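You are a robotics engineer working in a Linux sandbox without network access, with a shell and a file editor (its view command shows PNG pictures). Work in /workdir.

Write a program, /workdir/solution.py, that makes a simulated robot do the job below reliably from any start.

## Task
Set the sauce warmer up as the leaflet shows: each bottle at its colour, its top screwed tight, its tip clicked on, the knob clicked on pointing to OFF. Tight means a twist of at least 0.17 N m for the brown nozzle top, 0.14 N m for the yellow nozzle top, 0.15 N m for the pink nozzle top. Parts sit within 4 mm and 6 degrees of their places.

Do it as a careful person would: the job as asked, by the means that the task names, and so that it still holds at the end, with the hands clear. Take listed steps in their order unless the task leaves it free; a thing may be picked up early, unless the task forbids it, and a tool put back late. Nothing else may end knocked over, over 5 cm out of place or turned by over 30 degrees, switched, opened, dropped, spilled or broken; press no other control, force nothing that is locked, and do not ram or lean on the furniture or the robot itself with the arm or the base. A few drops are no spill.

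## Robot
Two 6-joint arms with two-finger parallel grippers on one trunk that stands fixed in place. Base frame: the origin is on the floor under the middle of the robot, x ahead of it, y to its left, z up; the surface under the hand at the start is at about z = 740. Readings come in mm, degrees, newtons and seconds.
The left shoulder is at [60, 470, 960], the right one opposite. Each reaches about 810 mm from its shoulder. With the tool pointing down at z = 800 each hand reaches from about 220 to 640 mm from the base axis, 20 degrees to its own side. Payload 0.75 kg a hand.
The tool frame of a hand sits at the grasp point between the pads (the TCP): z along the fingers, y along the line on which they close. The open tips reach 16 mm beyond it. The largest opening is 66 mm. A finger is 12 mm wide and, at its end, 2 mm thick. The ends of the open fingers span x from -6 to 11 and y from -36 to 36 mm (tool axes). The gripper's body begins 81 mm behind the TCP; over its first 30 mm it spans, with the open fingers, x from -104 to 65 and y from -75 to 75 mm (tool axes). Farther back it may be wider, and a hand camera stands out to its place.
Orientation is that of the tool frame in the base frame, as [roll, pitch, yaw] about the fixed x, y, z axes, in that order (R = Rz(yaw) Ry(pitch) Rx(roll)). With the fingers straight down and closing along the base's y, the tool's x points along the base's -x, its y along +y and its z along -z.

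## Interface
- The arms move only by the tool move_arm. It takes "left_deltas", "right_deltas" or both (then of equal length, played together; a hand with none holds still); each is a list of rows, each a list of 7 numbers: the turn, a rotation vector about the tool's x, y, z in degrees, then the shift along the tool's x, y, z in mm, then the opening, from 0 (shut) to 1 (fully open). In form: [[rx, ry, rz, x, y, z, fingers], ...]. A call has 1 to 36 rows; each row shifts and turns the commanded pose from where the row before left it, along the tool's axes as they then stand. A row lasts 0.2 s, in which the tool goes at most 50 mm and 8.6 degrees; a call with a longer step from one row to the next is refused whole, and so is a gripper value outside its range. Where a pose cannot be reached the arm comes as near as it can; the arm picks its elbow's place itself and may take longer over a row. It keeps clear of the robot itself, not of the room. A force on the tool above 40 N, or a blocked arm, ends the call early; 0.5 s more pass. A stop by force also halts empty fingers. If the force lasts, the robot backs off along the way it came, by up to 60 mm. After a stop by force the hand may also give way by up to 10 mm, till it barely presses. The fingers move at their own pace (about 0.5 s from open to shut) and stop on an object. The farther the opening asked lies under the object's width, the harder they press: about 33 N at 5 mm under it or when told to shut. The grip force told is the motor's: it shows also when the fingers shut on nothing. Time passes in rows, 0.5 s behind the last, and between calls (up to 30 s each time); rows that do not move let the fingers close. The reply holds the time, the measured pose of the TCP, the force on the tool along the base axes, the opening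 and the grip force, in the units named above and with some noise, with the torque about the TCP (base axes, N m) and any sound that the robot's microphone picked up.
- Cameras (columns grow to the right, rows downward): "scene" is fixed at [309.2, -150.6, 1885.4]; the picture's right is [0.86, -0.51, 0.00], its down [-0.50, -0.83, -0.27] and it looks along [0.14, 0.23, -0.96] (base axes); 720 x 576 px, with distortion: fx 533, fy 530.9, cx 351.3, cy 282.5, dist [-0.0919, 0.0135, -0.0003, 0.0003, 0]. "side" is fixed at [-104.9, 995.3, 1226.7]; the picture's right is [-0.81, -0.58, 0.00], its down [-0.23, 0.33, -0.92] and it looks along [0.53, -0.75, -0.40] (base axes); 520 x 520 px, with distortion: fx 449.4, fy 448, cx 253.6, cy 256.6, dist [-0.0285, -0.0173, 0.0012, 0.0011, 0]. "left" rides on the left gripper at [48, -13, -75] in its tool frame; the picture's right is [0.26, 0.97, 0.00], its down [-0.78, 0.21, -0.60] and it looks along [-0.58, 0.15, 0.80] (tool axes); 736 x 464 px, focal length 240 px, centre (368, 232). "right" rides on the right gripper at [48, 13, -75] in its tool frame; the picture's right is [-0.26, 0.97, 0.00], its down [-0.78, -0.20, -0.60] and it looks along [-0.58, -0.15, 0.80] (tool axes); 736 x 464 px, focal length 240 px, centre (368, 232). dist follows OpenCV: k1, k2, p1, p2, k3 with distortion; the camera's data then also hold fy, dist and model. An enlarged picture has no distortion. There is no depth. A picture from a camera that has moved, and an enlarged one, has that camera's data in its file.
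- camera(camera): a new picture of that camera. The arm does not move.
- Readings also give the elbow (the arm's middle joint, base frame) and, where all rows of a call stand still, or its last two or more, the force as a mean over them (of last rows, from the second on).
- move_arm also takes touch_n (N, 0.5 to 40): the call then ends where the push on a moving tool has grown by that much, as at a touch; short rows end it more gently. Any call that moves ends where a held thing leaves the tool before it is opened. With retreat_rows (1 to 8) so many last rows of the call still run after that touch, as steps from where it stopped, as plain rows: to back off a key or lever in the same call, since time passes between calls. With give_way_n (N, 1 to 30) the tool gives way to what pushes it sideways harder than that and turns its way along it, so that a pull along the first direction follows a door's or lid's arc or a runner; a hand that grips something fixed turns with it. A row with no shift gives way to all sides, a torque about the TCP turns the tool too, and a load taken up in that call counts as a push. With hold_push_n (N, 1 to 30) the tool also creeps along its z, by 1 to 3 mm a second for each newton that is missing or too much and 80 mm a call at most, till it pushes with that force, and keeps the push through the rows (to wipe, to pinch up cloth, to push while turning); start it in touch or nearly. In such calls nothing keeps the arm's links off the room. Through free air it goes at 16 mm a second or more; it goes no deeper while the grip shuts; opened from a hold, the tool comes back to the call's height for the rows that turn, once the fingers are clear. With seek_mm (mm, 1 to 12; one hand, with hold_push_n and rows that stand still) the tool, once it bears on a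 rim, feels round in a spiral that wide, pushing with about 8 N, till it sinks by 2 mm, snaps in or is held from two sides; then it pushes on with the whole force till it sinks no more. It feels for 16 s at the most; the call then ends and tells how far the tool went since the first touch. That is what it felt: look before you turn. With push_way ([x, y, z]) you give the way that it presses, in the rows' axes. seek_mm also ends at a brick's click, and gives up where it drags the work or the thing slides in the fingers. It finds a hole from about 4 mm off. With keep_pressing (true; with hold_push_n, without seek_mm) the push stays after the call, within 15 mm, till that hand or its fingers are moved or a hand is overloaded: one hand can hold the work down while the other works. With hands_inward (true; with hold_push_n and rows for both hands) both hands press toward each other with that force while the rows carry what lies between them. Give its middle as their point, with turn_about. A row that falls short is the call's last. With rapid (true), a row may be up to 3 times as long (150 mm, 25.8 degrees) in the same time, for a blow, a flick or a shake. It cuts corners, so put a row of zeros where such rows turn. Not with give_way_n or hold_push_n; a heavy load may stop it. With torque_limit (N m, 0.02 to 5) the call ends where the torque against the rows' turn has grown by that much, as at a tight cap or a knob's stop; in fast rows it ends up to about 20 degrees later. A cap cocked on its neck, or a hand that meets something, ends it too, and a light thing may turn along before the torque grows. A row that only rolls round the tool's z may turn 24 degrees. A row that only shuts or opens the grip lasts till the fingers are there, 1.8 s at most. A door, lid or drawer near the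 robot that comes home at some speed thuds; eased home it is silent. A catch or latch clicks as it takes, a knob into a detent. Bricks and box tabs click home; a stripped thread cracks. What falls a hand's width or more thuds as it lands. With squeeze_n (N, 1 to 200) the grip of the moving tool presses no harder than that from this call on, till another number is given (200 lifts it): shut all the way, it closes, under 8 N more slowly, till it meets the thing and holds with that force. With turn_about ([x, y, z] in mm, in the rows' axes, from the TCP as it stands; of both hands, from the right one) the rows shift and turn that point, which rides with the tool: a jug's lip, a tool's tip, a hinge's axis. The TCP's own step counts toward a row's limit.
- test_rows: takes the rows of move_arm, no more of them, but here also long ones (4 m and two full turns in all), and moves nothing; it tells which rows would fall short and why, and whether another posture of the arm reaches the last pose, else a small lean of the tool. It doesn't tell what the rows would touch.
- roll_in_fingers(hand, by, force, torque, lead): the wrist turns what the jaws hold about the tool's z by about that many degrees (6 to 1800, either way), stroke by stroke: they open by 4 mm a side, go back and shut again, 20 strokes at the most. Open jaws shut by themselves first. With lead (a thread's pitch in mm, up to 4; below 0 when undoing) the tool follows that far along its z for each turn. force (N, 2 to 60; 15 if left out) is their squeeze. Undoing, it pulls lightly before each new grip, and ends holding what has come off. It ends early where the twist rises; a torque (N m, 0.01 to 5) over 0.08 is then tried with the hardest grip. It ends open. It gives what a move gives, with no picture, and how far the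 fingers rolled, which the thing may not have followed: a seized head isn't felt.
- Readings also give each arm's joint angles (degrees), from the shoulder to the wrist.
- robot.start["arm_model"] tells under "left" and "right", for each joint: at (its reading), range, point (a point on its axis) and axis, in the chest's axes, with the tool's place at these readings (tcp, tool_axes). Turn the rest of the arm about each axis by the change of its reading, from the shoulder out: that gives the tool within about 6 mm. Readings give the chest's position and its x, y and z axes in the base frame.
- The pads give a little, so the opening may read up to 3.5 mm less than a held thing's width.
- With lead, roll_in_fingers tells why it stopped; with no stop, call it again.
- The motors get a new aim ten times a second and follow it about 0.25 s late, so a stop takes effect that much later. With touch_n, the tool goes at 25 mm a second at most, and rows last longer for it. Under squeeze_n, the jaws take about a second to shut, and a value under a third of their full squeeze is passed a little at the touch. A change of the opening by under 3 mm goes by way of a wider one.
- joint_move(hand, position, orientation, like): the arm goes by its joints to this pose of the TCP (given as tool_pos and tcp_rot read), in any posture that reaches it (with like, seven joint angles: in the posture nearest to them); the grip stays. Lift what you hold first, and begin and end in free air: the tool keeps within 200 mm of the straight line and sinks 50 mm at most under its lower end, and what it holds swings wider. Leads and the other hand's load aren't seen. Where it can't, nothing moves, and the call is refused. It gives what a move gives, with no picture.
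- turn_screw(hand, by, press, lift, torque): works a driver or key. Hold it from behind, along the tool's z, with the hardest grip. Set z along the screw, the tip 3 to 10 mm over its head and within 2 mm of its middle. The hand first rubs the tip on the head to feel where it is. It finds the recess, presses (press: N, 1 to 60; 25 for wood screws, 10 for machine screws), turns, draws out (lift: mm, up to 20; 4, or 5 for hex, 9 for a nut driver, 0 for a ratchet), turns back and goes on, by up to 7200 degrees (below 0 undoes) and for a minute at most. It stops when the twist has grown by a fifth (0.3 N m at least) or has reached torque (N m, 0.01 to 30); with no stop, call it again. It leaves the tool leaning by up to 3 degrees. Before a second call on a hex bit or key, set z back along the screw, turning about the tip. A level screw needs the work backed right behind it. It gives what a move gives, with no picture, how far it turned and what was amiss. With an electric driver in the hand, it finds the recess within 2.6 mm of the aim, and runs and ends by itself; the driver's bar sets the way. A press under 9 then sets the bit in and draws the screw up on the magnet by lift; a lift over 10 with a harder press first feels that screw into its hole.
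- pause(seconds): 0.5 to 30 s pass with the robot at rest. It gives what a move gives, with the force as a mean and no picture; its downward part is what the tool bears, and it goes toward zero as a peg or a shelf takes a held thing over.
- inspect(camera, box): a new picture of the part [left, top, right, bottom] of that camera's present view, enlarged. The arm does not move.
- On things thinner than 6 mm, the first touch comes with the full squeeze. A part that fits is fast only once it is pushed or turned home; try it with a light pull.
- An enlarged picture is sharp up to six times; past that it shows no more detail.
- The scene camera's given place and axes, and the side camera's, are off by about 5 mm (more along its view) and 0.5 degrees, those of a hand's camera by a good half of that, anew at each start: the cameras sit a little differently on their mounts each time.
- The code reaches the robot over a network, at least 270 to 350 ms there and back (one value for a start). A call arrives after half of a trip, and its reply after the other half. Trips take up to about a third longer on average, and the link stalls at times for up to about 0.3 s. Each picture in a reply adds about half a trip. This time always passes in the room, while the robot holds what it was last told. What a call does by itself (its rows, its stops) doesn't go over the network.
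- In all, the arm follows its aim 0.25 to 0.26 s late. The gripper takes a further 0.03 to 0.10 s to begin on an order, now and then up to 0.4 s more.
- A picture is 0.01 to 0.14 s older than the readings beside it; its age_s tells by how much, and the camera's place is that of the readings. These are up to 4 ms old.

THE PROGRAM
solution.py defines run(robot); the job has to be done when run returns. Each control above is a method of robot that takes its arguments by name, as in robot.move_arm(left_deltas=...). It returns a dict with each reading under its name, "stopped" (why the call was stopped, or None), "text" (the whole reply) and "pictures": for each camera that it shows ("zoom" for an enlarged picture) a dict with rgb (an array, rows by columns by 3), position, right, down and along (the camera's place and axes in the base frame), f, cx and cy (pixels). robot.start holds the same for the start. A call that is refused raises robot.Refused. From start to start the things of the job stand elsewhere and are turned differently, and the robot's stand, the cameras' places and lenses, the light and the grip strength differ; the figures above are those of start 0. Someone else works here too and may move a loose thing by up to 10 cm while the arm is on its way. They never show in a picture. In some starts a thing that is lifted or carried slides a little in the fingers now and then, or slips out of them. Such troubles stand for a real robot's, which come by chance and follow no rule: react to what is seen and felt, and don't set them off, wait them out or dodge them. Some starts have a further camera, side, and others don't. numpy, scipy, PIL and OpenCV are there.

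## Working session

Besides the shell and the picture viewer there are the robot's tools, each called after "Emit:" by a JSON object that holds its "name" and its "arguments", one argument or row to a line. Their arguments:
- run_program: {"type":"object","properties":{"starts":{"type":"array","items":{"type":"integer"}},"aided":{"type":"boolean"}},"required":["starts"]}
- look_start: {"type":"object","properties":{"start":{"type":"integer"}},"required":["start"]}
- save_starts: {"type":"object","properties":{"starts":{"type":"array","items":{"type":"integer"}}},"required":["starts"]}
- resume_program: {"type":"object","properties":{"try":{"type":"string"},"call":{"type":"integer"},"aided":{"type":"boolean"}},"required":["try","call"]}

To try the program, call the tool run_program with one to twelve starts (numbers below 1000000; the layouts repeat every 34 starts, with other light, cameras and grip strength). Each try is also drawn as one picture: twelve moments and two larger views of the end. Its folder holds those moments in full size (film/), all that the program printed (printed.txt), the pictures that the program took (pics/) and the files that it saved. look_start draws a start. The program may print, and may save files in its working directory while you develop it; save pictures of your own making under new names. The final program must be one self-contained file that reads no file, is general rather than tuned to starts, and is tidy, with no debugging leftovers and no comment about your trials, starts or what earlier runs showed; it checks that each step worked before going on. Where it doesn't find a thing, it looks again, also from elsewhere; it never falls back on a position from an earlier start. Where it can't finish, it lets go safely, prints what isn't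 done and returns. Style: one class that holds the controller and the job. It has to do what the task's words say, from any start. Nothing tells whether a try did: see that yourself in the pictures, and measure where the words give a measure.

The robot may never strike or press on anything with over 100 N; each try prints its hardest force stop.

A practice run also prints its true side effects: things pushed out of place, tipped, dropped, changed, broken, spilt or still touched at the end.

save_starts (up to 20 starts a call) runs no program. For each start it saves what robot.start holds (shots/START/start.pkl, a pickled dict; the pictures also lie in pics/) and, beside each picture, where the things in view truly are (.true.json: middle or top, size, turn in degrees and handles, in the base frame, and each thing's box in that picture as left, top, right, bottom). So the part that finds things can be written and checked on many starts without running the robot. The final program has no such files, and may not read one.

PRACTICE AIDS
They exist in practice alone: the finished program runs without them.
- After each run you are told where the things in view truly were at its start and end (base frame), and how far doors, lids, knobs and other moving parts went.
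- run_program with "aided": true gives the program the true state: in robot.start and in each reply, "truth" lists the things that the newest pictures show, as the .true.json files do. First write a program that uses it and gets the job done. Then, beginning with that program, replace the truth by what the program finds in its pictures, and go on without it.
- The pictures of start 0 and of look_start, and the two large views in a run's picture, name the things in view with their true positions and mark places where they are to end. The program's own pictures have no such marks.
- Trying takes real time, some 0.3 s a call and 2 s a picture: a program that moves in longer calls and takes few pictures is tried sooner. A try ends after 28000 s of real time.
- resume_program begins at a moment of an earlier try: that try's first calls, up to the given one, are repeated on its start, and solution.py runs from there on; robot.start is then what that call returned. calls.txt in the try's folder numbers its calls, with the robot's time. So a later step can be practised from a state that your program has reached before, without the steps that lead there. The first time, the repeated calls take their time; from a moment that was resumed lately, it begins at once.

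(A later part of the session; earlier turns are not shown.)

```bash
cd /workdir && cat src/e_ctrl.py
```

```text
from d_see import *  #DEV


# ----------------------------------------------------------------------------------------------
# The controller and the job
# ----------------------------------------------------------------------------------------------
MOST_EXTRA = np.radians([0.4, 1.5, 1.2, 0.6, 0.8, 0.6])
YIELD = np.radians([0, 0.4, 0.3, 4.0, 1.4, 0]) / 1000        # a joint's give under 1 N mm
STAND_FRONT, STAND_TOP, WALL = 180.0, 835.0, 850.0
TABLE_AREA = ((225, 800), (-560, 800))
PARK = {"left": pose([270, 520, 1090], tool_down(0)), "right": pose([270, -470, 1090], tool_down(0))}
PARTS = (["pan", "plate"] + [f"{colour} {kind}" for kind in ("bottle", "top", "tip")
                             for colour in COLOURS] + ["knob"])
LOOK_GAP = {"pan": 22, "plate": 25, "bottle": 20, "top": 70, "tip": 45, "knob": 50}
TRIALS = [rot_z(k * 137.5 * DEG)[:, 0] * 1.1 * math.sqrt(k) for k in range(6)]
SPIRAL = np.array([rot_z(k * 45 * DEG)[:, 0] * (1 + k / 8) for k in range(64)]).reshape(4, 16, 3)
TWIST, TWIST_MARGIN = 7.5 * DEG, 0.07                         # a row of a stroke; N m over tight


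class SauceWarmerJob:
    """Finds the parts, corrects the arms' readings by what the cameras see, and assembles."""

    def __init__(self, robot):
        self.robot = robot
        self.reading = robot.start
        self.white = {camera: white_of(p) for camera, p in robot.start["pictures"].items()}
        self.offsets = {hand: np.zeros(6) for hand in HANDS}        # true less read joint angles
        self.mounts = {camera: np.zeros(6) for camera in HANDS + ("scene",)}
        self.aim = {hand: None for hand in HANDS}                   # the commanded pose, if known
        self.ways = {hand: np.zeros(6) for hand in HANDS}           # how each joint last turned
        self.extra = {hand: np.zeros((2, 6)) for hand in HANDS}     # lag learnt, back and forth
        self.jaws = {hand: FULL_OPENING for hand in HANDS}          # the opening asked for
        self.where = {}                                             # part: its pose
        self.held = {}                                              # hand: (part, pose in the tool)
        self.heard = ""                                             # the sounds since last cleared
        self.holes = {}                                             # colour: its hole, from -1 to 1
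        self.ruled_out = []                                         # (part, place where it isn't)
        self.turned = {}                                            # top on its bottle: its turn
        self.fitted = []                                            # parts in the warmer

    # ------------------------------------------------------------------ readings and plain moves
    def joints(self, hand):
        """The arm's true joint angles."""
        read = np.radians(self.reading[hand + "_joint angles"])[[0, 1, 3, 4, 5, 6]]
        read *= [-1, 1, 1, -1, 1, -1] if hand == "left" else 1
        J = jacobian(hand, read)[:3]
        miss = self.reading[hand + "_tool_pos"] - forward(hand, read)[:3, 3]
        return read + J.T @ np.linalg.solve(J @ J.T + 1e3 * np.eye(3), miss) + self.offsets[hand]

    def tool(self, hand):
        return forward(hand, self.joints(hand))

    def opening(self, hand):
        return self.reading[hand + "_opening"]

    def command(self, hand, q, push=0.0):
        """The pose to command for true joint angles and a downward push (N): the joints sag, trail
        by their friction and give under the load."""
        _, _, points = forward(hand, q, True)
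        out = np.linalg.norm((points[3] - points[0])[:2])
        sag = np.radians([0, -0.003 * out, -0.25, 0, 0, 0])
        friction = np.radians([0.1, 0.2 + 0.0018 * out, 0.35, 0.1, 0.18, 0.18])
        ways, (back, forth) = self.ways[hand], self.extra[hand]
        lag = sag + ways * friction + ((1 - ways) * back + (1 + ways) * forth) / 2
        return forward(hand, q - self.offsets[hand] + lag - push * YIELD * jacobian(hand, q)[2])

    def relax(self, hand):
        """Commands the pose that holds the arm where it is, which ends any push."""
        self.ways[hand][:] = 0
        aim = self.command(hand, self.joints(hand))
        angles = Rotation.from_matrix(aim[:3, :3]).as_euler("xyz", degrees=True)
        self.reading = self.robot.joint_move(hand=hand, position=aim[:3, 3].tolist(),
                                             orientation=angles.tolist(),
                                             like=self.reading[hand + "_joint angles"])
        self.aim[hand] = aim

    def send(self, hand, steps, **options):
        """Plays steps (a turn in degrees and a shift, in the tool's axes); tells why it stopped."""
        rows = [[float(v) for v in step] + [self.jaws[hand] / FULL_OPENING] for step in steps]
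        for first in range(0, len(rows), 36):
            self.reading = self.robot.move_arm(**{hand + "_deltas": rows[first:first + 36]}, **options)
            self.heard += " ".join(line for line in self.reading["text"].splitlines()
                                   if line.startswith("heard"))
            self.noted(hand)  #DEV
            if self.reading["stopped"]:
                break
        if self.reading["stopped"] or "hold_push_n" in options or "out of reach" in self.reading["text"]:
            self.aim[hand] = None
        elif self.aim[hand] is not None:
            for row in rows:
                self.aim[hand] = self.aim[hand] @ pose(row[3:6], rot(np.radians(row[:3])))
        return self.reading["stopped"]

    def follow(self, hand, path, rest=2, learn=0.0, push=0.0, **options):
        """Moves through joint angles, a row each; `learn` takes that share of the miss to heart."""
        if self.aim[hand] is None:
            self.relax(hand)
        before, aim, steps = self.joints(hand), self.aim[hand], []
        for q in path:
            turning = np.clip(np.abs(q - before) / (0.04 * DEG) - 0.5, 0, 1)
            self.ways[hand] += (np.sign(q - before) - self.ways[hand]) * turning
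            step = inv(aim) @ self.command(hand, q, push)
            turn, shift = rotvec(step[:3, :3]), step[:3, 3]
            count = int(max(np.linalg.norm(turn) / (8.5 * DEG), np.linalg.norm(shift) / 49)) + 1
            steps += [np.r_[turn / DEG, rot(-turn * k / count) @ shift] / count for k in range(count)]
            before, aim = q, aim @ step
        stopped = self.send(hand, steps + [np.zeros(6)] * rest, **options)
        if self.aim[hand] is not None:
            shares = np.clip(1 + np.outer((-1, 1), self.ways[hand]), 0, 1)
            self.extra[hand] = np.clip(self.extra[hand] + learn * shares * (before - self.joints(hand)),
                                       -MOST_EXTRA, MOST_EXTRA)
        return stopped

    def set_jaws(self, hand, opening, **options):
        self.jaws[hand] = min(opening, FULL_OPENING)
        self.send(hand, np.zeros((3, 6)), **options)

    @staticmethod
    def straight(hand, start, goal, count):
        """Joint angles along the straight line between two poses (None where out of reach)."""
        turn = rotvec(start[:3, :3].T @ goal[:3, :3])
        return [inverse(hand, pose(start[:3, 3] + s * (goal[:3, 3] - start[:3, 3]),
                                   start[:3, :3] @ rot(s * turn)))
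                for s in np.arange(1, count + 1) / count]

    def glide(self, hand, goal, pace=12.0, **options):
        """Moves the tool straight to a pose, `pace` mm a row."""
        start = self.tool(hand)
        step = inv(start) @ goal
        length = max(np.linalg.norm(step[:3, 3]), 150 * np.linalg.norm(rotvec(step[:3, :3])))
        path = self.straight(hand, start, goal, int(length / pace) + 1)
        stopped = self.follow(hand, [q for q in path if q is not None], **options)
        if stopped:
            raise RuntimeError(f"the {hand} arm was {stopped}")

    def settle(self, hand, goal, within=0.7, height=2.0, tries=5):
        """Corrects the tool's pose until it reads right, leaving small errors to the light joints."""
        for attempt in range(tries + 1):
            q = self.joints(hand)
            now = forward(hand, q)
            miss = np.r_[goal[:3, 3] - now[:3, 3], rotvec(goal[:3, :3] @ now[:3, :3].T)]
            self.trace("settle", miss[:3], miss[3:] / DEG)  #DEV
            level_right = abs(miss[2]) < height and np.linalg.norm(miss[3:]) < (0.6 + within / 2) * DEG
            if (level_right and np.linalg.norm(miss[:2]) < within) or attempt == tries:
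                break
            weights = np.r_[3, 3, 0.6, [2 / DEG] * 3]
            moving = [0, 3, 4, 5] if level_right and np.linalg.norm(miss[:2]) < 2.5 else list(range(6))
            J = jacobian(hand, q)[:, moving] * weights[:, None]
            q[moving] += np.linalg.solve(J.T @ J + np.eye(len(moving)) * (0.3 / DEG) ** 2,
                                         J.T @ (miss * weights))
            if self.follow(hand, [q], learn=0.7):
                break
        return np.linalg.norm(miss[:2])

    # ------------------------------------------------------------------ clear paths
    def reach(self, hand, T, bend=28.0):
        """Joint angles for a pose that lies well within the arm's range, else None."""
        q = inverse(hand, T)
        if q is None or q[2] - UPPER_BEND < bend * DEG or q[4] < 14 * DEG:
            return None
        read = q - self.offsets[hand]
        return q if np.all((read > JOINT_LOW) & (read < JOINT_HIGH)) else None

    def arm_balls(self, hand, q, opening, load=None):
        """Balls round the arm, the hand and its load (a part and its pose in the tool)."""
        T, _, points = forward(hand, q, True)
        balls = hand_balls(opening)
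        if load:
            body = shape_of(load[0])
            skin = apply(load[1], np.vstack([body.corners[::2], body.edges[::4, :3]]))
            balls = np.vstack([balls, np.c_[skin, np.ones(len(skin))]])
        forearm = points[2] + np.outer(np.linspace(0, 0.9, 7), points[3] - points[2])
        return np.vstack([np.c_[apply(T, balls[:, :3]), balls[:, 3]], np.c_[forearm, np.full(7, 34)]])

    def clearance(self, balls, ignore=(), where=None):
        """The least gap between balls and the things round them, the table's top aside."""
        points, radii = balls[:, :3], balls[:, 3]
        gap = np.min(np.minimum(np.maximum(points[:, 0] - STAND_FRONT, points[:, 2] - STAND_TOP),
                                WALL - points[:, 0]) - radii)
        for name, T in (where or self.where).items():
            if name not in ignore:
                body = shape_of(name)
                local = (points - T[:3, 3]) @ T[:3, :3]
                near = np.linalg.norm(local - body.middle, axis=1) - radii - body.bound < min(gap, 60)
                if near.any():
                    gap = min(gap, np.min(distance(body, local[near]) - radii[near]))
        return min(gap, 60.0)

    def raised(self, hand, T, height):
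        """The pose lifted to a height, and drawn in toward the shoulder as far as that needs."""
        inward = unit((SHOULDER[hand] - T[:3, 3]) * [1, 1, 0])
        for pull in range(0, 300, 10):
            lifted = shifted(T, UP * max(height - T[2, 3], 0) + inward * pull)
            if height <= T[2, 3] or self.reach(hand, lifted, 20) is not None:
                return lifted
        return T

    def route(self, hand, goal):
        """Joint angles up, across and down to the goal, no higher than it takes to keep clear."""
        start = self.tool(hand)
        opening = max(self.jaws[hand], self.opening(hand))

        def gap_at(q):
            return self.clearance(self.arm_balls(hand, q, opening, self.held.get(hand)))

        ends = [(T[:3, 3], gap_at(q)) for T, q in ((start, self.joints(hand)),
                                                   (goal, inverse(hand, goal)))]
        best = (-np.inf, None)
        for height in np.arange(min(start[2, 3], goal[2, 3]), 1200, 30):
            first, last = self.raised(hand, start, height), self.raised(hand, goal, height)
            up, down = (self.straight(hand, a, b, int(np.linalg.norm((a - b)[:3, 3]) / 15) + 1)
                        for a, b in ((start, first), (last, goal)))
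            if any(q is None for q in up + down):
                continue
            across = inverse(hand, last) - up[-1]
            count = int(np.max(np.abs(across) * [600, 600, 400, 200, 200, 120]) / 15) + 1
            path = up + [up[-1] + across * k / count for k in range(1, count + 1)] + down
            worst = 0.0
            for q in path:
                at = forward(hand, q)[:3, 3]
                wanted = min([25.0] + [min(gap, 8) - 1 + 0.3 * np.linalg.norm((at - end)[:2])
                                       for end, gap in ends])
                worst = min(worst, gap_at(q) - wanted)
                if worst <= best[0]:
                    break
            best = max(best, (worst, path), key=lambda pair: pair[0])
            if worst >= 0:
                break
        if best[0] < -15:
            raise RuntimeError(f"the {hand} arm has no clear way")
        return np.array([self.joints(hand)] + best[1])

    def travel(self, hand, goal, pace=42.0):
        """Takes the tool to a pose by a clear route, starting and stopping gently."""
        other = HANDS[hand == "left"]
        if goal is not PARK[hand] and np.linalg.norm((self.tool(other) - PARK[other])[:3, 3]) > 60:
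            self.travel(other, PARK[other])
        path = self.route(hand, goal)
        poses = [forward(hand, q) for q in path]
        rows = np.cumsum([0] + [max(np.linalg.norm((a - b)[:3, 3]) / pace, 1e-6,
                                    np.linalg.norm(rotvec(a[:3, :3].T @ b[:3, :3])) / (8.2 * DEG))
                                for a, b in zip(poses, poses[1:])])
        count = math.ceil(rows[-1]) + 3
        speeds = np.minimum(1, np.minimum(np.arange(1, count + 1) / 3, np.arange(count, 0, -1) / 4) ** 1.3)
        times = np.cumsum(speeds) / speeds.sum() * rows[-1]
        stopped = self.follow(hand, np.array([np.interp(times, rows, angles) for angles in path.T]).T)
        if stopped:
            raise RuntimeError(f"the {hand} arm was {stopped}")
```

```bash
cd /workdir && cat src/f_look.py
```

```text
from e_ctrl import *  #DEV
class SauceWarmerJob(SauceWarmerJob):  #DEV

    # ------------------------------------------------------------------ looking
    def look(self, camera, around=None):
        """A new view; `around` (points in the base frame) asks for an enlarged one of them."""
        if around is None:
            picture = self.robot.camera(camera=camera)["pictures"][camera]
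        else:
            whole = make_view(self.robot.start["pictures"][camera], 1)
            whole.camera, whole.read = camera, self.joints(camera) - self.offsets[camera]
            size = np.array(whole.image.shape[1::-1])
            pixels = np.clip(project(whole, apply(inv(self.eye(whole)), around)), 0, size)
            half = size / 2 * np.clip(np.max((np.ptp(pixels, axis=0) + 24) / size), 1 / 5, 0.95)
            middle = np.clip((pixels.min(0) + pixels.max(0)) / 2, half, size - half)
            box = [int(v) for v in np.r_[middle - half, middle + half]]
            picture = self.robot.inspect(camera=camera, box=box)["pictures"]["zoom"]
        view = make_view(picture, self.white[camera])
        view.camera, view.read = camera, None
        if camera in HANDS:
            view.read = inverse(camera, view.told @ inv(MOUNT[camera]))
            view.fingers = fingers_shape(self.opening(camera))
        view.free = free_mask(view, self.own_fingers(view))
        return view

    def mount(self, camera):
        return nudged(MOUNT[camera], self.mounts[camera], np.zeros(3))

    def eye(self, view):
        """Where the camera truly was."""
        if view.camera in HANDS:
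            return forward(view.camera, view.read + self.offsets[view.camera]) @ self.mount(view.camera)
        return nudged(view.told, self.mounts[view.camera], np.zeros(3))

    def own_fingers(self, view):
        return [(view.fingers, inv(self.mount(view.camera)), 1.5)] if view.camera in HANDS else []

    def blockers(self, view, name):
        """All that may hide a part in this view, in the camera's frame."""
        back = inv(self.eye(view))
        found = self.own_fingers(view)
        found += [(shape_of(other), back @ T, -0.5 if other in self.fitted + ["housing"] else 1.5)
                  for other, T in self.where.items() if other != name]
        if self.held.get(view.camera, (name,))[0] != name:
            other, grip = self.held[view.camera]
            found.append((shape_of(other), inv(self.mount(view.camera)) @ grip, 1.5))
        return found

    def rate_places(self, name, views, places, step, exact):
        """How well the part, standing at each place (x, y, yaw), fits all the views together."""
        total, weights = np.zeros(len(places)), np.zeros(len(places))
        for view in views:
            eye = self.eye(view)
            blockers = self.blockers(view, name) if exact else None
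            if shape_of(name).profile.size and not exact:
                places = np.c_[places[:, :2], np.arctan2(*(eye[:2, 3] - places[:, :2]).T[::-1])]
            poses = np.float32(inv(eye)) @ upright(places)
            pixels = project(view, placed_at(poses, shape_of(name).middle[None])[:, 0])
            inside = np.abs(pixels / view.image.shape[1::-1] - 0.5).max(1) < 0.6
            inside = np.flatnonzero(inside | (exact and inside.any()))
            for first in range(0, len(inside), 8000):
                some = inside[first:first + 8000]
                score, shown = rate(view, name, poses[some], step, blockers)
                total[some] += score * shown ** 2
                weights[some] += shown ** 2
        return total / (weights + 0.15 + 0.04 * len(views))

    def search(self, name, views, area=TABLE_AREA):
        """The likeliest pose of a part that stands on the table within an area, and its score."""
        body = shape_of(name)
        step = float(np.clip(body.radius / 3.5, 4, 12 if body.radius > 150 else 10))
        turn = 1.3 * step / body.radius
        yaws = [0.0] if body.profile.size else np.arange(0, body.period, turn)
        if name == "leaflet":
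            yaws = np.arange(-120 * DEG, -60 * DEG, turn)
        places = np.stack(np.meshgrid(*(np.arange(*span, step) for span in area), yaws), -1).reshape(-1, 3)
        for other, T in self.where.items():
            if other != name:
                feet = apply(inv(T), level(places, TABLE))
                span = np.abs(shape_of(other).corners).max(0) * (0.8 if shape_of(other).profile.size else 1)
                places = places[np.any(np.abs(feet) > span, axis=1)]
        for other, place in self.ruled_out:
            if other == name:
                places = places[np.linalg.norm(places[:, :2] - place[:2], axis=1) > 2.5 * step]
        scores = self.rate_places(name, views, places, step, False)
        near = np.linspace(-1, 1, 7)
        turns = (np.arange(-15, 16) * 12 * DEG if name == "knob"
                 else near * turn if body.period else [0.0])
        best = (0.0, None)
        for _ in range(6):
            place = places[scores.argmax()]
            same = np.linalg.norm(places[:, :2] - place[:2], axis=1) < 3 * step
            scores[same & (np.abs(wrap(places[:, 2] - place[2], body.period or 1)) < 3 * turn)] = -1
            close = place + grid(near * step, near * step, turns)
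            rated = self.rate_places(name, views, close, step / 2.5, True)
            if rated.max() > best[0]:
                best = (float(rated.max()), upright(close)[rated.argmax()].astype(float))
        self.trace("search", name, round(best[0], 2), best[1])  #DEV
        return best

    # ------------------------------------------------------------------ survey and calibration
    def calibrate(self, sightings, fingers):
        """Finds the joints' offsets, the cameras' mounts and the parts' places that agree best with
        the sightings (view, part, its fit) and with where each hand's camera sees its fingers."""
        names = sorted({name for _, name, _ in sightings})
        places = {name: self.where[name] for name in names}
        noise = np.diag(np.r_[[0.15 * DEG] * 3, [0.5] * 3] ** 2)

        def root(information):
            values, vectors = np.linalg.eigh(np.linalg.solve(np.eye(6) + information @ noise, information))
            return (vectors * np.sqrt(np.maximum(values, 0))).T

        roots = [root(fit.information) for _, _, fit in sightings]
        finger_roots = {hand: 3 * root(fit.information) for hand, fit in fingers.items()}
        offset = np.radians([1.2, 0.6, 0.8, 3, 1.5, 3])
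        mount = np.r_[[0.2 * DEG] * 3, [2.5] * 3]
        scale = np.r_[offset, offset, mount, mount, [0.4 * DEG] * 3, 4, 4, 8,
                      np.tile([0.3, 30, 30], len(names))]

        def misfit(fit, expected, about):
            D = inv(fit.pose) @ expected
            return np.r_[(D[[2, 0, 1], [1, 2, 0]] - D[[1, 2, 0], [2, 0, 1]]) / 2, apply(D, about) - about]

        def residuals(x):
            values = x * scale
            self.offsets = dict(zip(HANDS, values[:12].reshape(2, 6)))
            self.mounts = dict(zip(HANDS + ("scene",), values[12:30].reshape(3, 6)))
            for name, (yaw, dx, dy) in zip(names, values[30:].reshape(-1, 3)):
                turn = rot_z(yaw if shape_of(name).period else 0)
                self.where[name] = places[name] @ pose([dx, dy, 0], turn)
            backs = {id(view): view for view, _, _ in sightings}
            backs = {key: inv(self.eye(view)) for key, view in backs.items()}
            misses = [R @ misfit(fit, backs[id(view)] @ self.where[name], shape_of(name).middle)
                      for R, (view, name, fit) in zip(roots, sightings)]
            misses += [finger_roots[hand] @ misfit(fit, inv(self.mount(hand)), fit.about)
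                       for hand, fit in fingers.items()]
            misses = np.array(misses)
            sizes = np.sum(misses ** 2, axis=1, keepdims=True) / 9 + 1e-9
            return np.r_[(misses * np.sqrt(np.log1p(sizes) / sizes)).ravel(), x]

        start = np.concatenate(list(self.offsets.values()) + list(self.mounts.values())
                               + [np.zeros(3 * len(names))]) / scale
        result = least_squares(residuals, start, method="lm", max_nfev=25 * len(start), ftol=1e-4)
        residuals(result.x)
        self.trace("calibrate", len(sightings), round(result.cost, 1), *[np.degrees(v) for v in self.offsets.values()], *[v[3:] for v in self.mounts.values()])  #DEV

    def fit_fingers(self, views):
        """Where the open fingers stand in a hand's camera: they alone stay sharp in the mean picture."""
        view = SimpleNamespace(**{**vars(views[0]), "image": sum(v.image for v in views) / len(views)})
        nominal = inv(MOUNT[view.camera])
        fits = [fit_edges(view, view.fingers, nominal @ pose(shift), np.diag([0.25 * DEG] * 3 + [4] * 3),
                          6, prior=nominal) for shift in grid((-3, 0, 3), (-3, 0, 3), (0,))]
        fit = max(fits, key=lambda f: f.support)
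        fit.about = view.fingers.middle
        back = nominal @ inv(fit.pose)
        self.mounts[view.camera] = np.r_[rotvec(back[:3, :3]), back[:3, 3]]
        self.trace("fingers", view.camera, fit.support, back[:3, 3])  #DEV
        return fit

    def first_sighting(self, view):
        """Finds the housing in the view of a hand whose true turn isn't known yet."""
        tool = forward(view.camera, view.read)
        turns = Rotation.from_rotvec(grid(*[np.arange(-9, 9.1, 1.2) * DEG] * 2, np.arange(-9, 10, 1.5) * DEG))
        poses = np.tile(np.eye(4), (len(turns), 1, 1))
        poses[:, :3, :3] = turns.as_matrix()
        poses[len(poses) // 2] = np.eye(4)
        poses = inv(self.mount(view.camera)) @ poses @ (inv(tool) @ self.where["housing"])
        score, shown = rate(view, "housing", poses, 7, self.own_fingers(view))
        fits = [fit_edges(view, SHAPES["housing"], poses[k], np.diag([0.05] * 3 + [15] * 3), 7,
                          self.own_fingers(view)) for k in np.argsort(-score * shown ** 0.3)[:16:2]]
        return max(fits, key=lambda f: f.support)

    def sightings(self, views, names, reach):
        found = []
        for view, name in itertools.product(views, names):
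            T = inv(self.eye(view)) @ self.where[name]
            if T[2, 3] > 50 and shape_of(name).radius * view.f > 7 * np.linalg.norm(T[:3, 3]):
                fit = fit_edges(view, shape_of(name), T, np.diag([0.3 * DEG] * 3 + [1] * 3) * reach,
                                reach, self.blockers(view, name))
                if fit.support > 0.5 and fit.share > 0.5:
                    found.append((view, name, fit))
        return found

    def vantage(self, hand, point, distance_from, swing=0.0, lowest=0.0):
        """A clear pose from which the hand's camera sees a point, as nearly from above as may be."""
        heading = math.atan2(*(point - SHOULDER[hand])[1::-1])
        for back, tilt in itertools.product(distance_from + np.arange(0, 400, 50), range(0, 56, 8)):
            R = tool_down(heading + swing, tilt * DEG, heading)
            T = pose(point - back * R[:, 2], R)
            q = self.reach(hand, T, 35)
            if (q is not None and T[2, 3] > lowest
                    and self.clearance(self.arm_balls(hand, q, FULL_OPENING, self.held.get(hand))) > 25):
                return T
        raise RuntimeError(f"the {hand} hand finds no place to look from")

    def tour(self, hand, shift=(0, 0, 0)):
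        """Views of the hand's half of the table."""
        side = 1 if hand == "left" else -1
        views = []
        for x, y, z, heading, tilt in ((330, 20, 1030, -25, 0), (400, 0, 1060, -5, 24),
                                       (490, 130, 1070, -75, 14), (430, 250, 1070, 0, 26),
                                       (480, 340, 1050, 50, 4), (340, 290, 1030, 0, 0)):
            y += 70 + (110 if hand == "left" and y > 200 else 0)
            self.travel(hand, pose(np.array([x, side * y, z]) + shift,
                                   tool_down(side * heading * DEG, tilt * DEG)))
            views.append(self.look(hand))
        return views

    def read_labels(self, views):
        """Gives each colour the hole behind its label."""
        tones = np.zeros((3, 3))
        for view, hole in itertools.product(views, (-1, 0, 1)):
            label = grid(-35 + HOLE_PITCH * hole + np.arange(-30, 31, 4), (-57, -53, -49), (83.7,))
            pixels = project(view, apply(inv(self.eye(view)) @ self.where["housing"], label))[None]
            tones[hole + 1] += [np.mean(colour_map(sample(view.image, pixels), colour)
                                        * sample(view.free, pixels)) for colour in COLOURS]
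        order = max(itertools.permutations(range(3)), key=lambda holes: tones[holes, range(3)].sum())
        self.holes = {colour: hole - 1 for colour, hole in zip(COLOURS, order)}
        self.trace("labels", tones, self.holes)  #DEV

    def survey(self):
        """Finds all parts, and with them the errors of the arms' readings and the cameras' mounts."""
        for hand in HANDS:
            self.travel(hand, PARK[hand])
        views = [self.look("scene")]
        score, housing = self.search("housing", views)
        self.where["housing"] = housing
        fingers, first = {}, self.sightings(views, ["housing"], 6)
        for hand in HANDS[::-1]:
            own = []
            for swing, back in ((-30, 230), (25, 260)):
                self.travel(hand, self.vantage(hand, apply(housing, [0, 0, 84]), back, swing * DEG, 1020))
                own.append(self.look(hand))
            own += self.tour(hand)
            fingers[hand] = self.fit_fingers(own)
            for view in own:
                view.free = free_mask(view, self.own_fingers(view))
            fits = [(view, "housing", self.first_sighting(view)) for view in own[:4]]
            self.trace("first", hand, np.array([[f.support, f.share] for _, _, f in fits]).ravel())  #DEV
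            first += [entry for entry in fits if entry[2].support > 0.5 and entry[2].share > 0.4]
            views += own
        self.calibrate(first, fingers)
        large = ["leaflet", "plate", "pan"] + [f"{colour} bottle" for colour in COLOURS[::-1]]
        middling = [f"{colour} top" for colour in COLOURS[::-1]] + ["knob"]
        for names, reach in ((large, 7), (middling, 4), ([f"{c} tip" for c in COLOURS[::-1]], 0)):
            for name in names:
                score, T = self.search(name, views)
                if score > 0.25:
                    self.where[name] = T
            if reach:
                self.calibrate(self.sightings(views, list(self.where), reach), fingers)
        self.read_labels(views)
        self.views = views  #DEV
```

```bash
cd /workdir && cat src/g_hand.py src/h_job.py
```

```text
from f_look import *  #DEV
class SauceWarmerJob(SauceWarmerJob):  #DEV

    # ------------------------------------------------------------------ measuring from close by
    def measure(self, hand, name, reach=4.0, lean=0.5, rise=1.5, around=None):
        """Fits a part near where it is thought to be, in a close view. Gives its pose, or None."""
        body = shape_of(name)
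        if around is None:
            around = apply(self.where[name], body.corners + 2 * reach * np.sign(body.corners))
        view = self.look(hand, around)
        eye, blockers = self.eye(view), self.blockers(view, name)
        turn = reach / body.radius if body.period else 1e-3
        spread = np.diag([lean * DEG, lean * DEG, turn, reach, reach, rise])
        yaws = np.arange(4) * 45 * DEG if name == "knob" else [0]
        fit = max((fit_part(view, name, inv(eye) @ self.where[name] @ pose(rotation=rot_z(yaw)),
                            spread, blockers) for yaw in yaws), key=lambda f: f.support)
        self.shown(view, name, fit, inv(eye) @ self.where[name], spread, blockers)  #DEV
        T = eye @ (pointing(view, fit.pose) if name == "knob" else fit.pose)
        self.trace("measure", name, fit.support, fit.share, T, (T - self.where[name])[:3, 3], tone(view, name, fit.pose))  #DEV
        return T if fit.support > 0.42 and fit.share > 0.08 else None

    def measure_held(self, hand):
        """Finds anew how the part lies in the fingers, where it can only slide and swivel."""
        name, grip = self.held[hand]
        body = shape_of(name)
        view = self.look(hand, apply(self.tool(hand) @ grip, body.corners + 8 * np.sign(body.corners)))
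        moves = np.array([step_to(grip, nudged(np.eye(4), step, PADS) @ grip, body.middle) * 1e3
                          for step in np.eye(6) / 1e3]).T
        fit = None
        for slide in (1.5, 7.0):
            spread = moves * [1.5 * DEG, slide * DEG, (3 if name == "knob" else 0.5) * DEG, slide, 0.5, slide]
            other = fit_part(view, name, inv(self.mount(hand)) @ grip, spread, self.own_fingers(view))
            fit = other if not fit or other.support > fit.support + 0.12 else fit
            if fit.support > 0.72:
                break
        self.shown(view, name + " held", fit, inv(self.mount(hand)) @ grip, spread, self.own_fingers(view))  #DEV
        change = inv(grip) @ self.mount(hand) @ fit.pose  #DEV
        self.trace("held", name, fit.support, fit.share, apply(self.mount(hand) @ fit.pose @ inv(grip), PADS) - PADS, grip[:3, :3] @ rotvec(change[:3, :3]) / DEG, self.opening(hand))  #DEV
        if fit.support < 0.4:
            raise RuntimeError(f"the {name} isn't seen in the {hand} hand")
        self.held[hand] = (name, self.mount(hand) @ fit.pose)

    def find(self, name, hand=None):
        """Looks for a part again: round its last place if a hand is there, then everywhere."""
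        last = self.where.pop(name, None)
        if hand and last is not None:
            views = []
            for swing in (-40, 40):
                self.travel(hand, self.vantage(hand, last[:3, 3], 220, swing * DEG, 960))
                views.append(self.look(hand))
            score, T = self.search(name, views, [(v - 130, v + 130) for v in last[:2, 3]])
            if score > 0.33:
                self.where[name] = T
                return
        for shift in ((0, 0, 0), (-45, 0, -25)):
            views = self.tour("right", shift) + self.tour("left", shift)
            self.travel("left", PARK["left"])
            score, T = self.search(name, views + [self.look("scene")])
            if score > 0.25:
                self.where[name] = T
                return
        raise RuntimeError(f"the {name} is nowhere to be seen")

    # ------------------------------------------------------------------ choosing grips
    def stance_cost(self, hand, T, opening, ignore):
        """How awkward a pose of the tool is; infinite where it is out of reach or has no room."""
        q = self.reach(hand, T, 20)
        if q is None or self.reach(hand, shifted(T, 18 * UP), 12) is None:
            return np.inf
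        balls = self.arm_balls(hand, q, opening)
        thick = balls[balls[:, 3] > 9]
        gap = min(self.clearance(balls, ignore), np.min(thick[:, 2] - thick[:, 3]) - TABLE)
        if gap < 2:
            return np.inf
        return (12 / gap + max(0, 42 - (q[2] - UPPER_BEND) / DEG) / 12
                + (q[5] / 2) ** 2 + (q[3] / 1.5) ** 2)

    def stances(self, name, T, ignore=()):
        """For a part at a pose: a function that gives what each spin of a hand's grip costs."""
        @functools.cache
        def costs(hand, number):
            grip = GRIPS[kind_of(name)][number]
            return np.array([self.stance_cost(hand, T @ P, grip.opening, (name, *ignore))
                             for P in grip.poses])
        costs.pose = T
        return costs

    @staticmethod
    def plan(name, start, goal, hands=HANDS):
        """The best hand and grip to take a part from one pose to another (both given by stances)."""
        period = shape_of(name).period
        best = SimpleNamespace(cost=np.inf, final=False)
        for (number, grip), hand in itertools.product(enumerate(GRIPS[kind_of(name)]), hands):
            if grip.cost + start(hand, number).min() >= best.cost:
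                continue
            costs = grip.cost + np.add.outer(start(hand, number), goal(hand, number))
            if period:
                costs[np.abs(wrap(np.subtract.outer(grip.spins, grip.spins), period)) > 0.01] = np.inf
            i, j = np.unravel_index(costs.argmin(), costs.shape)
            if costs[i, j] < best.cost:
                best = SimpleNamespace(cost=costs[i, j], hand=hand, grip=grip, take=grip.poses[i],
                                       goal=goal.pose @ grip.poses[j] @ inv(grip.poses[i]), final=False)
        return best

    def free_spots(self, name, hands, count=5, avoid=None):
        """Poses on the table with room for a part and the hand round it, handy for these hands."""
        body = shape_of(name)
        spots = grid(np.arange(250 + body.radius, 600, 20), np.arange(-400, 660, 20), (TABLE,))
        far = np.max([np.abs(np.linalg.norm((spots - SHOULDER[hand])[:, :2], axis=1) - 400)
                      for hand in hands], axis=0)
        spots, far = spots[far < 260], far[far < 260]
        room = np.array([self.clearance(np.c_[spot + np.outer((10, 50, 110), UP),
                                              (body.radius + 10, 40, 60)], (name,)) for spot in spots])
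        costs = np.where(room > 4, np.maximum(far, 125) - 2 * np.minimum(room, 35), np.inf)
        if avoid is not None:
            costs[np.linalg.norm(spots - avoid, axis=1) < 150] = np.inf
        found = []
        while len(found) < count and costs.min() < np.inf:
            found.append(pose(spots[costs.argmin()]))
            costs[np.linalg.norm(spots - found[-1][:3, 3], axis=1) < 50] = np.inf
        return found

    def plan_relay(self, name, start, goal, avoid=None):
        """The best way to a free spot from which the part can go on to its goal."""
        period = shape_of(name).period
        best = SimpleNamespace(cost=np.inf, final=False)
        takers, givers = ([hand for hand in HANDS if self.plan(name, end, end, [hand]).cost < np.inf]
                          for end in (start, goal))
        for first, second in itertools.product(takers, givers):
            for spot, yaw in itertools.product(self.free_spots(name, (first, second), 3, avoid),
                                               np.arange(0, period or 0.1, 30 * DEG)):
                between = self.stances(name, spot @ pose(rotation=rot_z(yaw)))
                plan = self.plan(name, start, between, [first])
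                if plan.cost < best.cost:
                    plan.cost += self.plan(name, between, goal, [second]).cost
                    best = min(best, plan, key=lambda p: p.cost)
        return best

    # ------------------------------------------------------------------ taking and setting down
    def hover(self, hand, name, T):
        """The tool's pose T, lifted clear of a part."""
        return self.raised(hand, T, apply(self.where[name], shape_of(name).corners)[:, 2].max() + 48)

    def pick(self, name, plan):
        """Takes a part up as planned. Gives False, without touching it, if it stands elsewhere."""
        hand, body = plan.hand, shape_of(name)
        self.jaws[hand] = FULL_OPENING
        self.travel(hand, self.hover(hand, name, self.where[name] @ plan.take))
        before, seen = self.where[name], self.measure(hand, name)
        if seen is None:
            self.ruled_out.append((name, before[:3, 3]))
            self.find(name, hand)
            return False
        self.where[name] = pose(seen[:3, 3], before[:3, :3] @ rot_z(yaw_of(inv(before) @ seen)))
        T = self.where[name] @ plan.take
        if (abs(yaw_of(inv(before) @ seen)) > 20 * DEG
                or self.stance_cost(hand, T, plan.grip.opening, (name, holder_of(name))) == np.inf):
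            return False
        self.jaws[hand] = plan.grip.opening
        above = self.raised(hand, T, max(T[2, 3] + 18, seen[2, 3] + min(body.height, 26) + 10))
        self.glide(hand, above)
        self.settle(hand, above, 2.0, 5.0)
        self.glide(hand, T, 6, learn=0.5)
        self.settle(hand, T, 1.3, 2.0, 3)
        self.set_jaws(hand, 0)
        self.trace("shut", self.opening(hand), self.reading[hand + "_gripper_force"], (self.tool(hand) - T)[:3, 3])  #DEV
        self.held[hand] = (name, pose((inv(self.tool(hand)) @ T)[:3, 3] * (1, 0, 1)) @ inv(plan.take))
        del self.where[name]
        if abs(self.opening(hand) + 1 - plan.grip.width) > 4:
            self.let_go(hand, plan.grip.opening)
            return False
        self.glide(hand, self.raised(hand, T, T[2, 3] + 20), 6)
        self.measure_held(hand)
        return True

    def let_go(self, hand, opening):
        """Opens the fingers and lifts them clear."""
        name, grip = self.held.pop(hand)
        T = self.tool(hand)
        self.where[name] = T @ grip
        self.set_jaws(hand, opening)
        self.glide(hand, self.raised(hand, T, T[2, 3] + 18), 6, rest=0)
        self.glide(hand, self.hover(hand, name, T))
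        self.jaws[hand] = FULL_OPENING

    def set_down(self, hand, spot, opening):
        """Stands the held part on the table."""
        name = self.held[hand][0]
        self.travel(hand, shifted(spot, 22 * UP) @ inv(self.held[hand][1]), 30)
        self.measure_held(hand)
        T = spot @ inv(self.held[hand][1])
        self.glide(hand, shifted(T, 8 * UP), 5)
        self.settle(hand, shifted(T, 8 * UP), 3, 4)
        self.glide(hand, shifted(T, -3 * UP), 3)
        self.trace("set down", (self.tool(hand) - T)[:3, 3])  #DEV
        self.relax(hand)
        self.let_go(hand, opening)
        self.where[name] = pose([*self.where[name][:2, 3], TABLE], spot[:3, :3])
from g_hand import *  #DEV
class SauceWarmerJob(SauceWarmerJob):  #DEV

    # ------------------------------------------------------------------ fitting the parts
    def seat(self, name, where=None):
        """Where a part belongs, upright under the mouth of what holds it."""
        _, at, depth = SEATS[kind_of(name)]
        holder = (where or self.where)[holder_of(name)]
        hole = HOLE_PITCH * self.holes[colour_of(name)] if kind_of(name) == "bottle" else 0
        return pose(apply(holder, np.add(at, (hole, 0, depth))) - depth * UP, rot_z(yaw_of(holder)))

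    def goal_stances(self, name, where=None):
        return self.stances(name, self.seat(name, where),
                            ("pan", "plate") if kind_of(name) == "plate" else ())

    def fetch(self, name):
        """Takes a part in a grip that serves to fit it, by way of a free spot where that helps."""
        relayed = False
        for _ in range(8):
            if name not in self.where:
                self.find(name)
            start, goal = self.stances(name, self.where[name]), self.goal_stances(name)
            plan = self.plan(name, start, goal)
            plan.final = True
            if plan.cost > (30 if relayed else 7):
                plan = min(plan, self.plan_relay(name, start, goal), key=lambda p: p.cost - 2 * p.final)
            self.trace("plan", name, plan.cost, *([plan.hand, plan.final, plan.take, plan.goal] if plan.cost < np.inf else []))  #DEV
            if plan.cost == np.inf:
                raise RuntimeError(f"no hand can get at the {name} or its place")
            if self.pick(name, plan):
                if plan.final:
                    return plan
                self.set_down(plan.hand, plan.goal, plan.grip.opening)
                relayed = True
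        raise RuntimeError(f"the {name} could not be picked up")

    def lower(self, hand, q, shifts, **options):
        """Shifts the held part from where joint angles q put it: down by the shoulder alone and
        sideways by the light joints, so that the others' friction doesn't lead it astray."""
        T, axes, points = forward(hand, q, True)
        J = np.cross(axes, (T @ self.held[hand][1])[:3, 3] - points).T
        turns = np.c_[np.linalg.pinv(J * [1, 1, 0, 1, 1, 0])[:, :2], np.eye(6)[1] / J[2, 1]]
        stopped = self.follow(hand, q + np.array(shifts) @ turns.T, **options)
        if stopped:
            raise RuntimeError(f"the {hand} arm was {stopped}")

    def enter(self, hand, mouth):
        """Sets the held part into a mouth at this height, circling on the rim until it sinks."""
        feet = shape_of(self.held[hand][0]).corners * [1, 1, 0]

        def height():
            return apply(self.tool(hand) @ self.held[hand][1], feet)[:, 2].max()

        q, start = self.joints(hand), height()
        self.ways[hand][:] = 0
        self.lower(hand, q, np.outer(np.arange(1, 6) / 5, (mouth - 7 - start) * UP))
        for circles in (*SPIRAL, None):
            self.measure_held(hand)
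            self.rep(f"sunk {mouth - height():.1f} off {((self.tool(hand) @ self.held[hand][1]) - self.seat(self.held[hand][0]))[:2, 3]}", hand)  #DEV
            if mouth - height() > 3.8 or "snap" in self.heard:
                return True
            if circles is not None:
                self.lower(hand, q, circles + (height() - 6 - start) * UP, rest=0)
        return False

    def insert(self, hand, name, spin):
        """Lowers the held part into its seat, turned by `spin`, and presses it home."""
        kind = kind_of(name)
        depth = SEATS[kind][2]
        for offset in TRIALS:
            if kind not in ("pan", "plate"):
                self.look_at_seat(hand, name)
            self.measure_held(hand)
            goal = self.seat(name) @ spin
            above = shifted(goal, offset + (depth + 4) * UP) @ inv(self.held[hand][1])
            self.glide(hand, above, 5, learn=0.5)
            self.settle(hand, above, 0.7, 2.5)
            self.heard = ""
            if self.enter(hand, goal[2, 3] + depth) and self.press_home(hand, name, goal):
                return
            self.relax(hand)
            self.glide(hand, shifted(self.tool(hand), 12 * UP), 4, rest=0)
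            self.glide(hand, self.raised(hand, above, above[2, 3] + LOOK_GAP[kind]))
        raise RuntimeError(f"the {name} doesn't go in")

    def press_home(self, hand, name, goal):
        """Takes a part that has entered its seat all the way down; tells whether it got there."""
        placed = self.tool(hand) @ self.held[hand][1]
        q, left = self.joints(hand), placed[2, 3] - goal[2, 3]
        if kind_of(name) in ("tip", "knob"):
            for push in (3, 8, 13, 18):
                self.lower(hand, q, [-left * UP], push=push)
                self.rep(f"click {push} {((self.tool(hand) @ self.held[hand][1]) - goal)[:3, 3]}", hand)  #DEV
                if "snap" in self.heard:
                    return True
            return False
        if left > 10:
            T = pose([*placed[:2, 3], goal[2, 3] - 4], goal[:3, :3])
            self.glide(hand, T @ inv(self.held[hand][1]), 5)
        else:
            self.lower(hand, q, [-left * UP], push=4)
        self.rep(f"home {((self.tool(hand) @ self.held[hand][1]) - goal)[:3, 3]}", hand)  #DEV
        return (self.tool(hand) @ self.held[hand][1])[2, 3] < goal[2, 3] + 8

    def plan_stroke(self, name):
        """The hand, and its poses in a top's frame, for a long clockwise stroke with little tilt."""
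        best = (0, None, None)
        for grip, hand in itertools.product(GRIPS["top"], HANDS):
            out = self.where[name][:3, 3] - SHOULDER[hand]
            headings = math.atan2(out[1], out[0]) - yaw_of(self.where[name]) - np.arange(-20, 21) * TWIST
            poses = [pose(rotation=rot_z(heading)) @ grip.poses[0] for heading in headings]
            clear = [self.stance_cost(hand, self.where[name] @ P, grip.opening, (name, holder_of(name)))
                     < np.inf and self.reach(hand, self.where[name] @ P, 26) is not None for P in poses]
            for good, run in itertools.groupby(zip(clear, poses), lambda pair: pair[0]):
                run = [P for _, P in run]
                worth = good * (len(run) - 3) / (1 + 2 * grip.cost)
                if worth > best[0]:
                    best = (worth, hand, run)
        if not best[0]:
            raise RuntimeError(f"no hand can turn the {name}")
        return best[1:]

    def screw(self, name):
        """Turns a top home, pressing down so that its bottle stands firm, until the twist is met."""
        hand, stroke = self.plan_stroke(name)
        twist = TIGHT[colour_of(name)] + TWIST_MARGIN
        self.trace("stroke", hand, len(stroke), stroke[0])  #DEV
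        self.jaws[hand] = 52
        self.travel(hand, self.hover(hand, name, self.where[name] @ stroke[0]))
        start, met = self.where[name], 0
        while self.turned[name] < 2.2 * THREAD_TURN:
            def path_from(turned):
                sinking = np.minimum((turned + TWIST * np.arange(len(stroke))) / THREAD_TURN, 1)
                return [inverse(hand, shifted(start, -THREAD_DEPTH * share * UP) @ P)
                        for share, P in zip(sinking, stroke)]
            path = path_from(self.turned[name])
            self.glide(hand, forward(hand, path[0]), 6, learn=0.5)
            self.settle(hand, forward(hand, path[0]), 1.3, 1.5, 3)
            self.set_jaws(hand, 0)
            if abs(self.opening(hand) - 39) > 3:
                raise RuntimeError(f"the fingers missed the {name}")
            ahead = (self.turned[name] + len(stroke) * TWIST) / THREAD_TURN
            push = float(np.interp(ahead, (0.9, 0.95, 1.5, 2), (6, 16, 16, 22)))
            self.ways[hand][1:3] = 1
            self.follow(hand, [self.joints(hand)], push=push)
            self.rep(f"pressed {push:.0f}", hand)  #DEV
            stopped = self.follow(hand, path[1:], push=push, torque_limit=twist)
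            self.rep("turned", hand)  #DEV
            reached = int(np.argmin([abs(q[5] - self.joints(hand)[5]) for q in path]))
            self.turned[name] += max(reached, 1) * TWIST
            met += "torque" in (stopped or "") and self.turned[name] > 0.9 * THREAD_TURN
            self.trace("total", self.turned[name] / DEG, met)  #DEV
            self.relax(hand)
            self.set_jaws(hand, 52)
            if met == 2:
                self.where[name] = shifted(start, -THREAD_DEPTH * UP)
                self.glide(hand, self.hover(hand, name, self.tool(hand)), 8)
                return hand
            lowered = shifted(start, -THREAD_DEPTH * min(self.turned[name] / THREAD_TURN, 1) * UP)
            self.follow(hand, [inverse(hand, shifted(lowered, 2 * UP) @ P) for P in stroke[reached::-1]])
        raise RuntimeError(f"the {name} doesn't get tight")

    def check_seated(self, hand, name, goal):
        """Looks whether a part sits at its goal, and notes where it is."""
        self.where[name] = goal
        self.set_jaws(hand, FULL_OPENING)
        seen = self.measure(hand, name, 2.5, 1.5, 2.5)
        if seen is None:
            del self.where[name]
            raise RuntimeError(f"the {name} isn't seen in its place")
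        self.where[name] = seen
        body = shape_of(name)
        off = apply(seen, body.corners) - apply(goal, body.corners)
        self.trace("seated", name, off.mean(0), off[:, 2].max(), yaw_of(inv(goal) @ seen) / DEG)  #DEV
        if (np.linalg.norm(off.mean(0)[:2]) > 5 or off[:, 2].max() > 4.5
                or abs(yaw_of(inv(goal) @ seen)) > 5 * DEG):
            raise RuntimeError(f"the {name} doesn't sit right")
        top = body.height * UP
        self.where[name] = pose(apply(seen, top) - top, rot_z(yaw_of(seen)))

    def look_at_seat(self, hand, name):
        """Measures again what a part goes into, as far as the hand's camera sees it."""
        holder, depth = holder_of(name), SEATS[kind_of(name)][2]
        around = apply(self.seat(name), grid((-70, 70), (-70, 70), (depth,))) if name == "knob" else None
        seen = self.measure(hand, holder, 2.0, 0.4, 1.2, around)
        if seen is not None:
            self.where[holder] = seen
        return seen is not None

    def fit(self, name):
        """One step of the leaflet: fetches a part, puts it in its place and makes it fast."""
        kind = kind_of(name)
        if name == "pan":
            self.travel("left", self.vantage("left", self.seat(name)[:3, 3], 170, -40 * DEG))
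            self.look_at_seat("left", name)
        plan = self.fetch(name)
        hand, spin = plan.hand, inv(self.seat(name)) @ plan.goal
        T = plan.goal @ inv(self.held[hand][1])
        self.travel(hand, self.raised(hand, T, T[2, 3] + SEATS[kind][2] + LOOK_GAP[kind]), 30)
        self.insert(hand, name, spin)
        self.relax(hand)
        self.let_go(hand, min(plan.grip.opening, plan.grip.width + 14))
        self.check_seated(hand, name, self.seat(name))
        if kind == "top":
            self.turned[name] = 0.0
            self.save("on " + name)  #DEV
            hand = self.screw(name)
            self.check_seated(hand, name, shifted(self.seat(name), -THREAD_DEPTH * UP))
        self.fitted.append(name)

    def work(self):
        if not self.where:
            self.survey()
            self.save("survey")  #DEV
        for name in PARTS:
            if name not in self.fitted:
                self.fit(name)
                self.save(name)  #DEV
```

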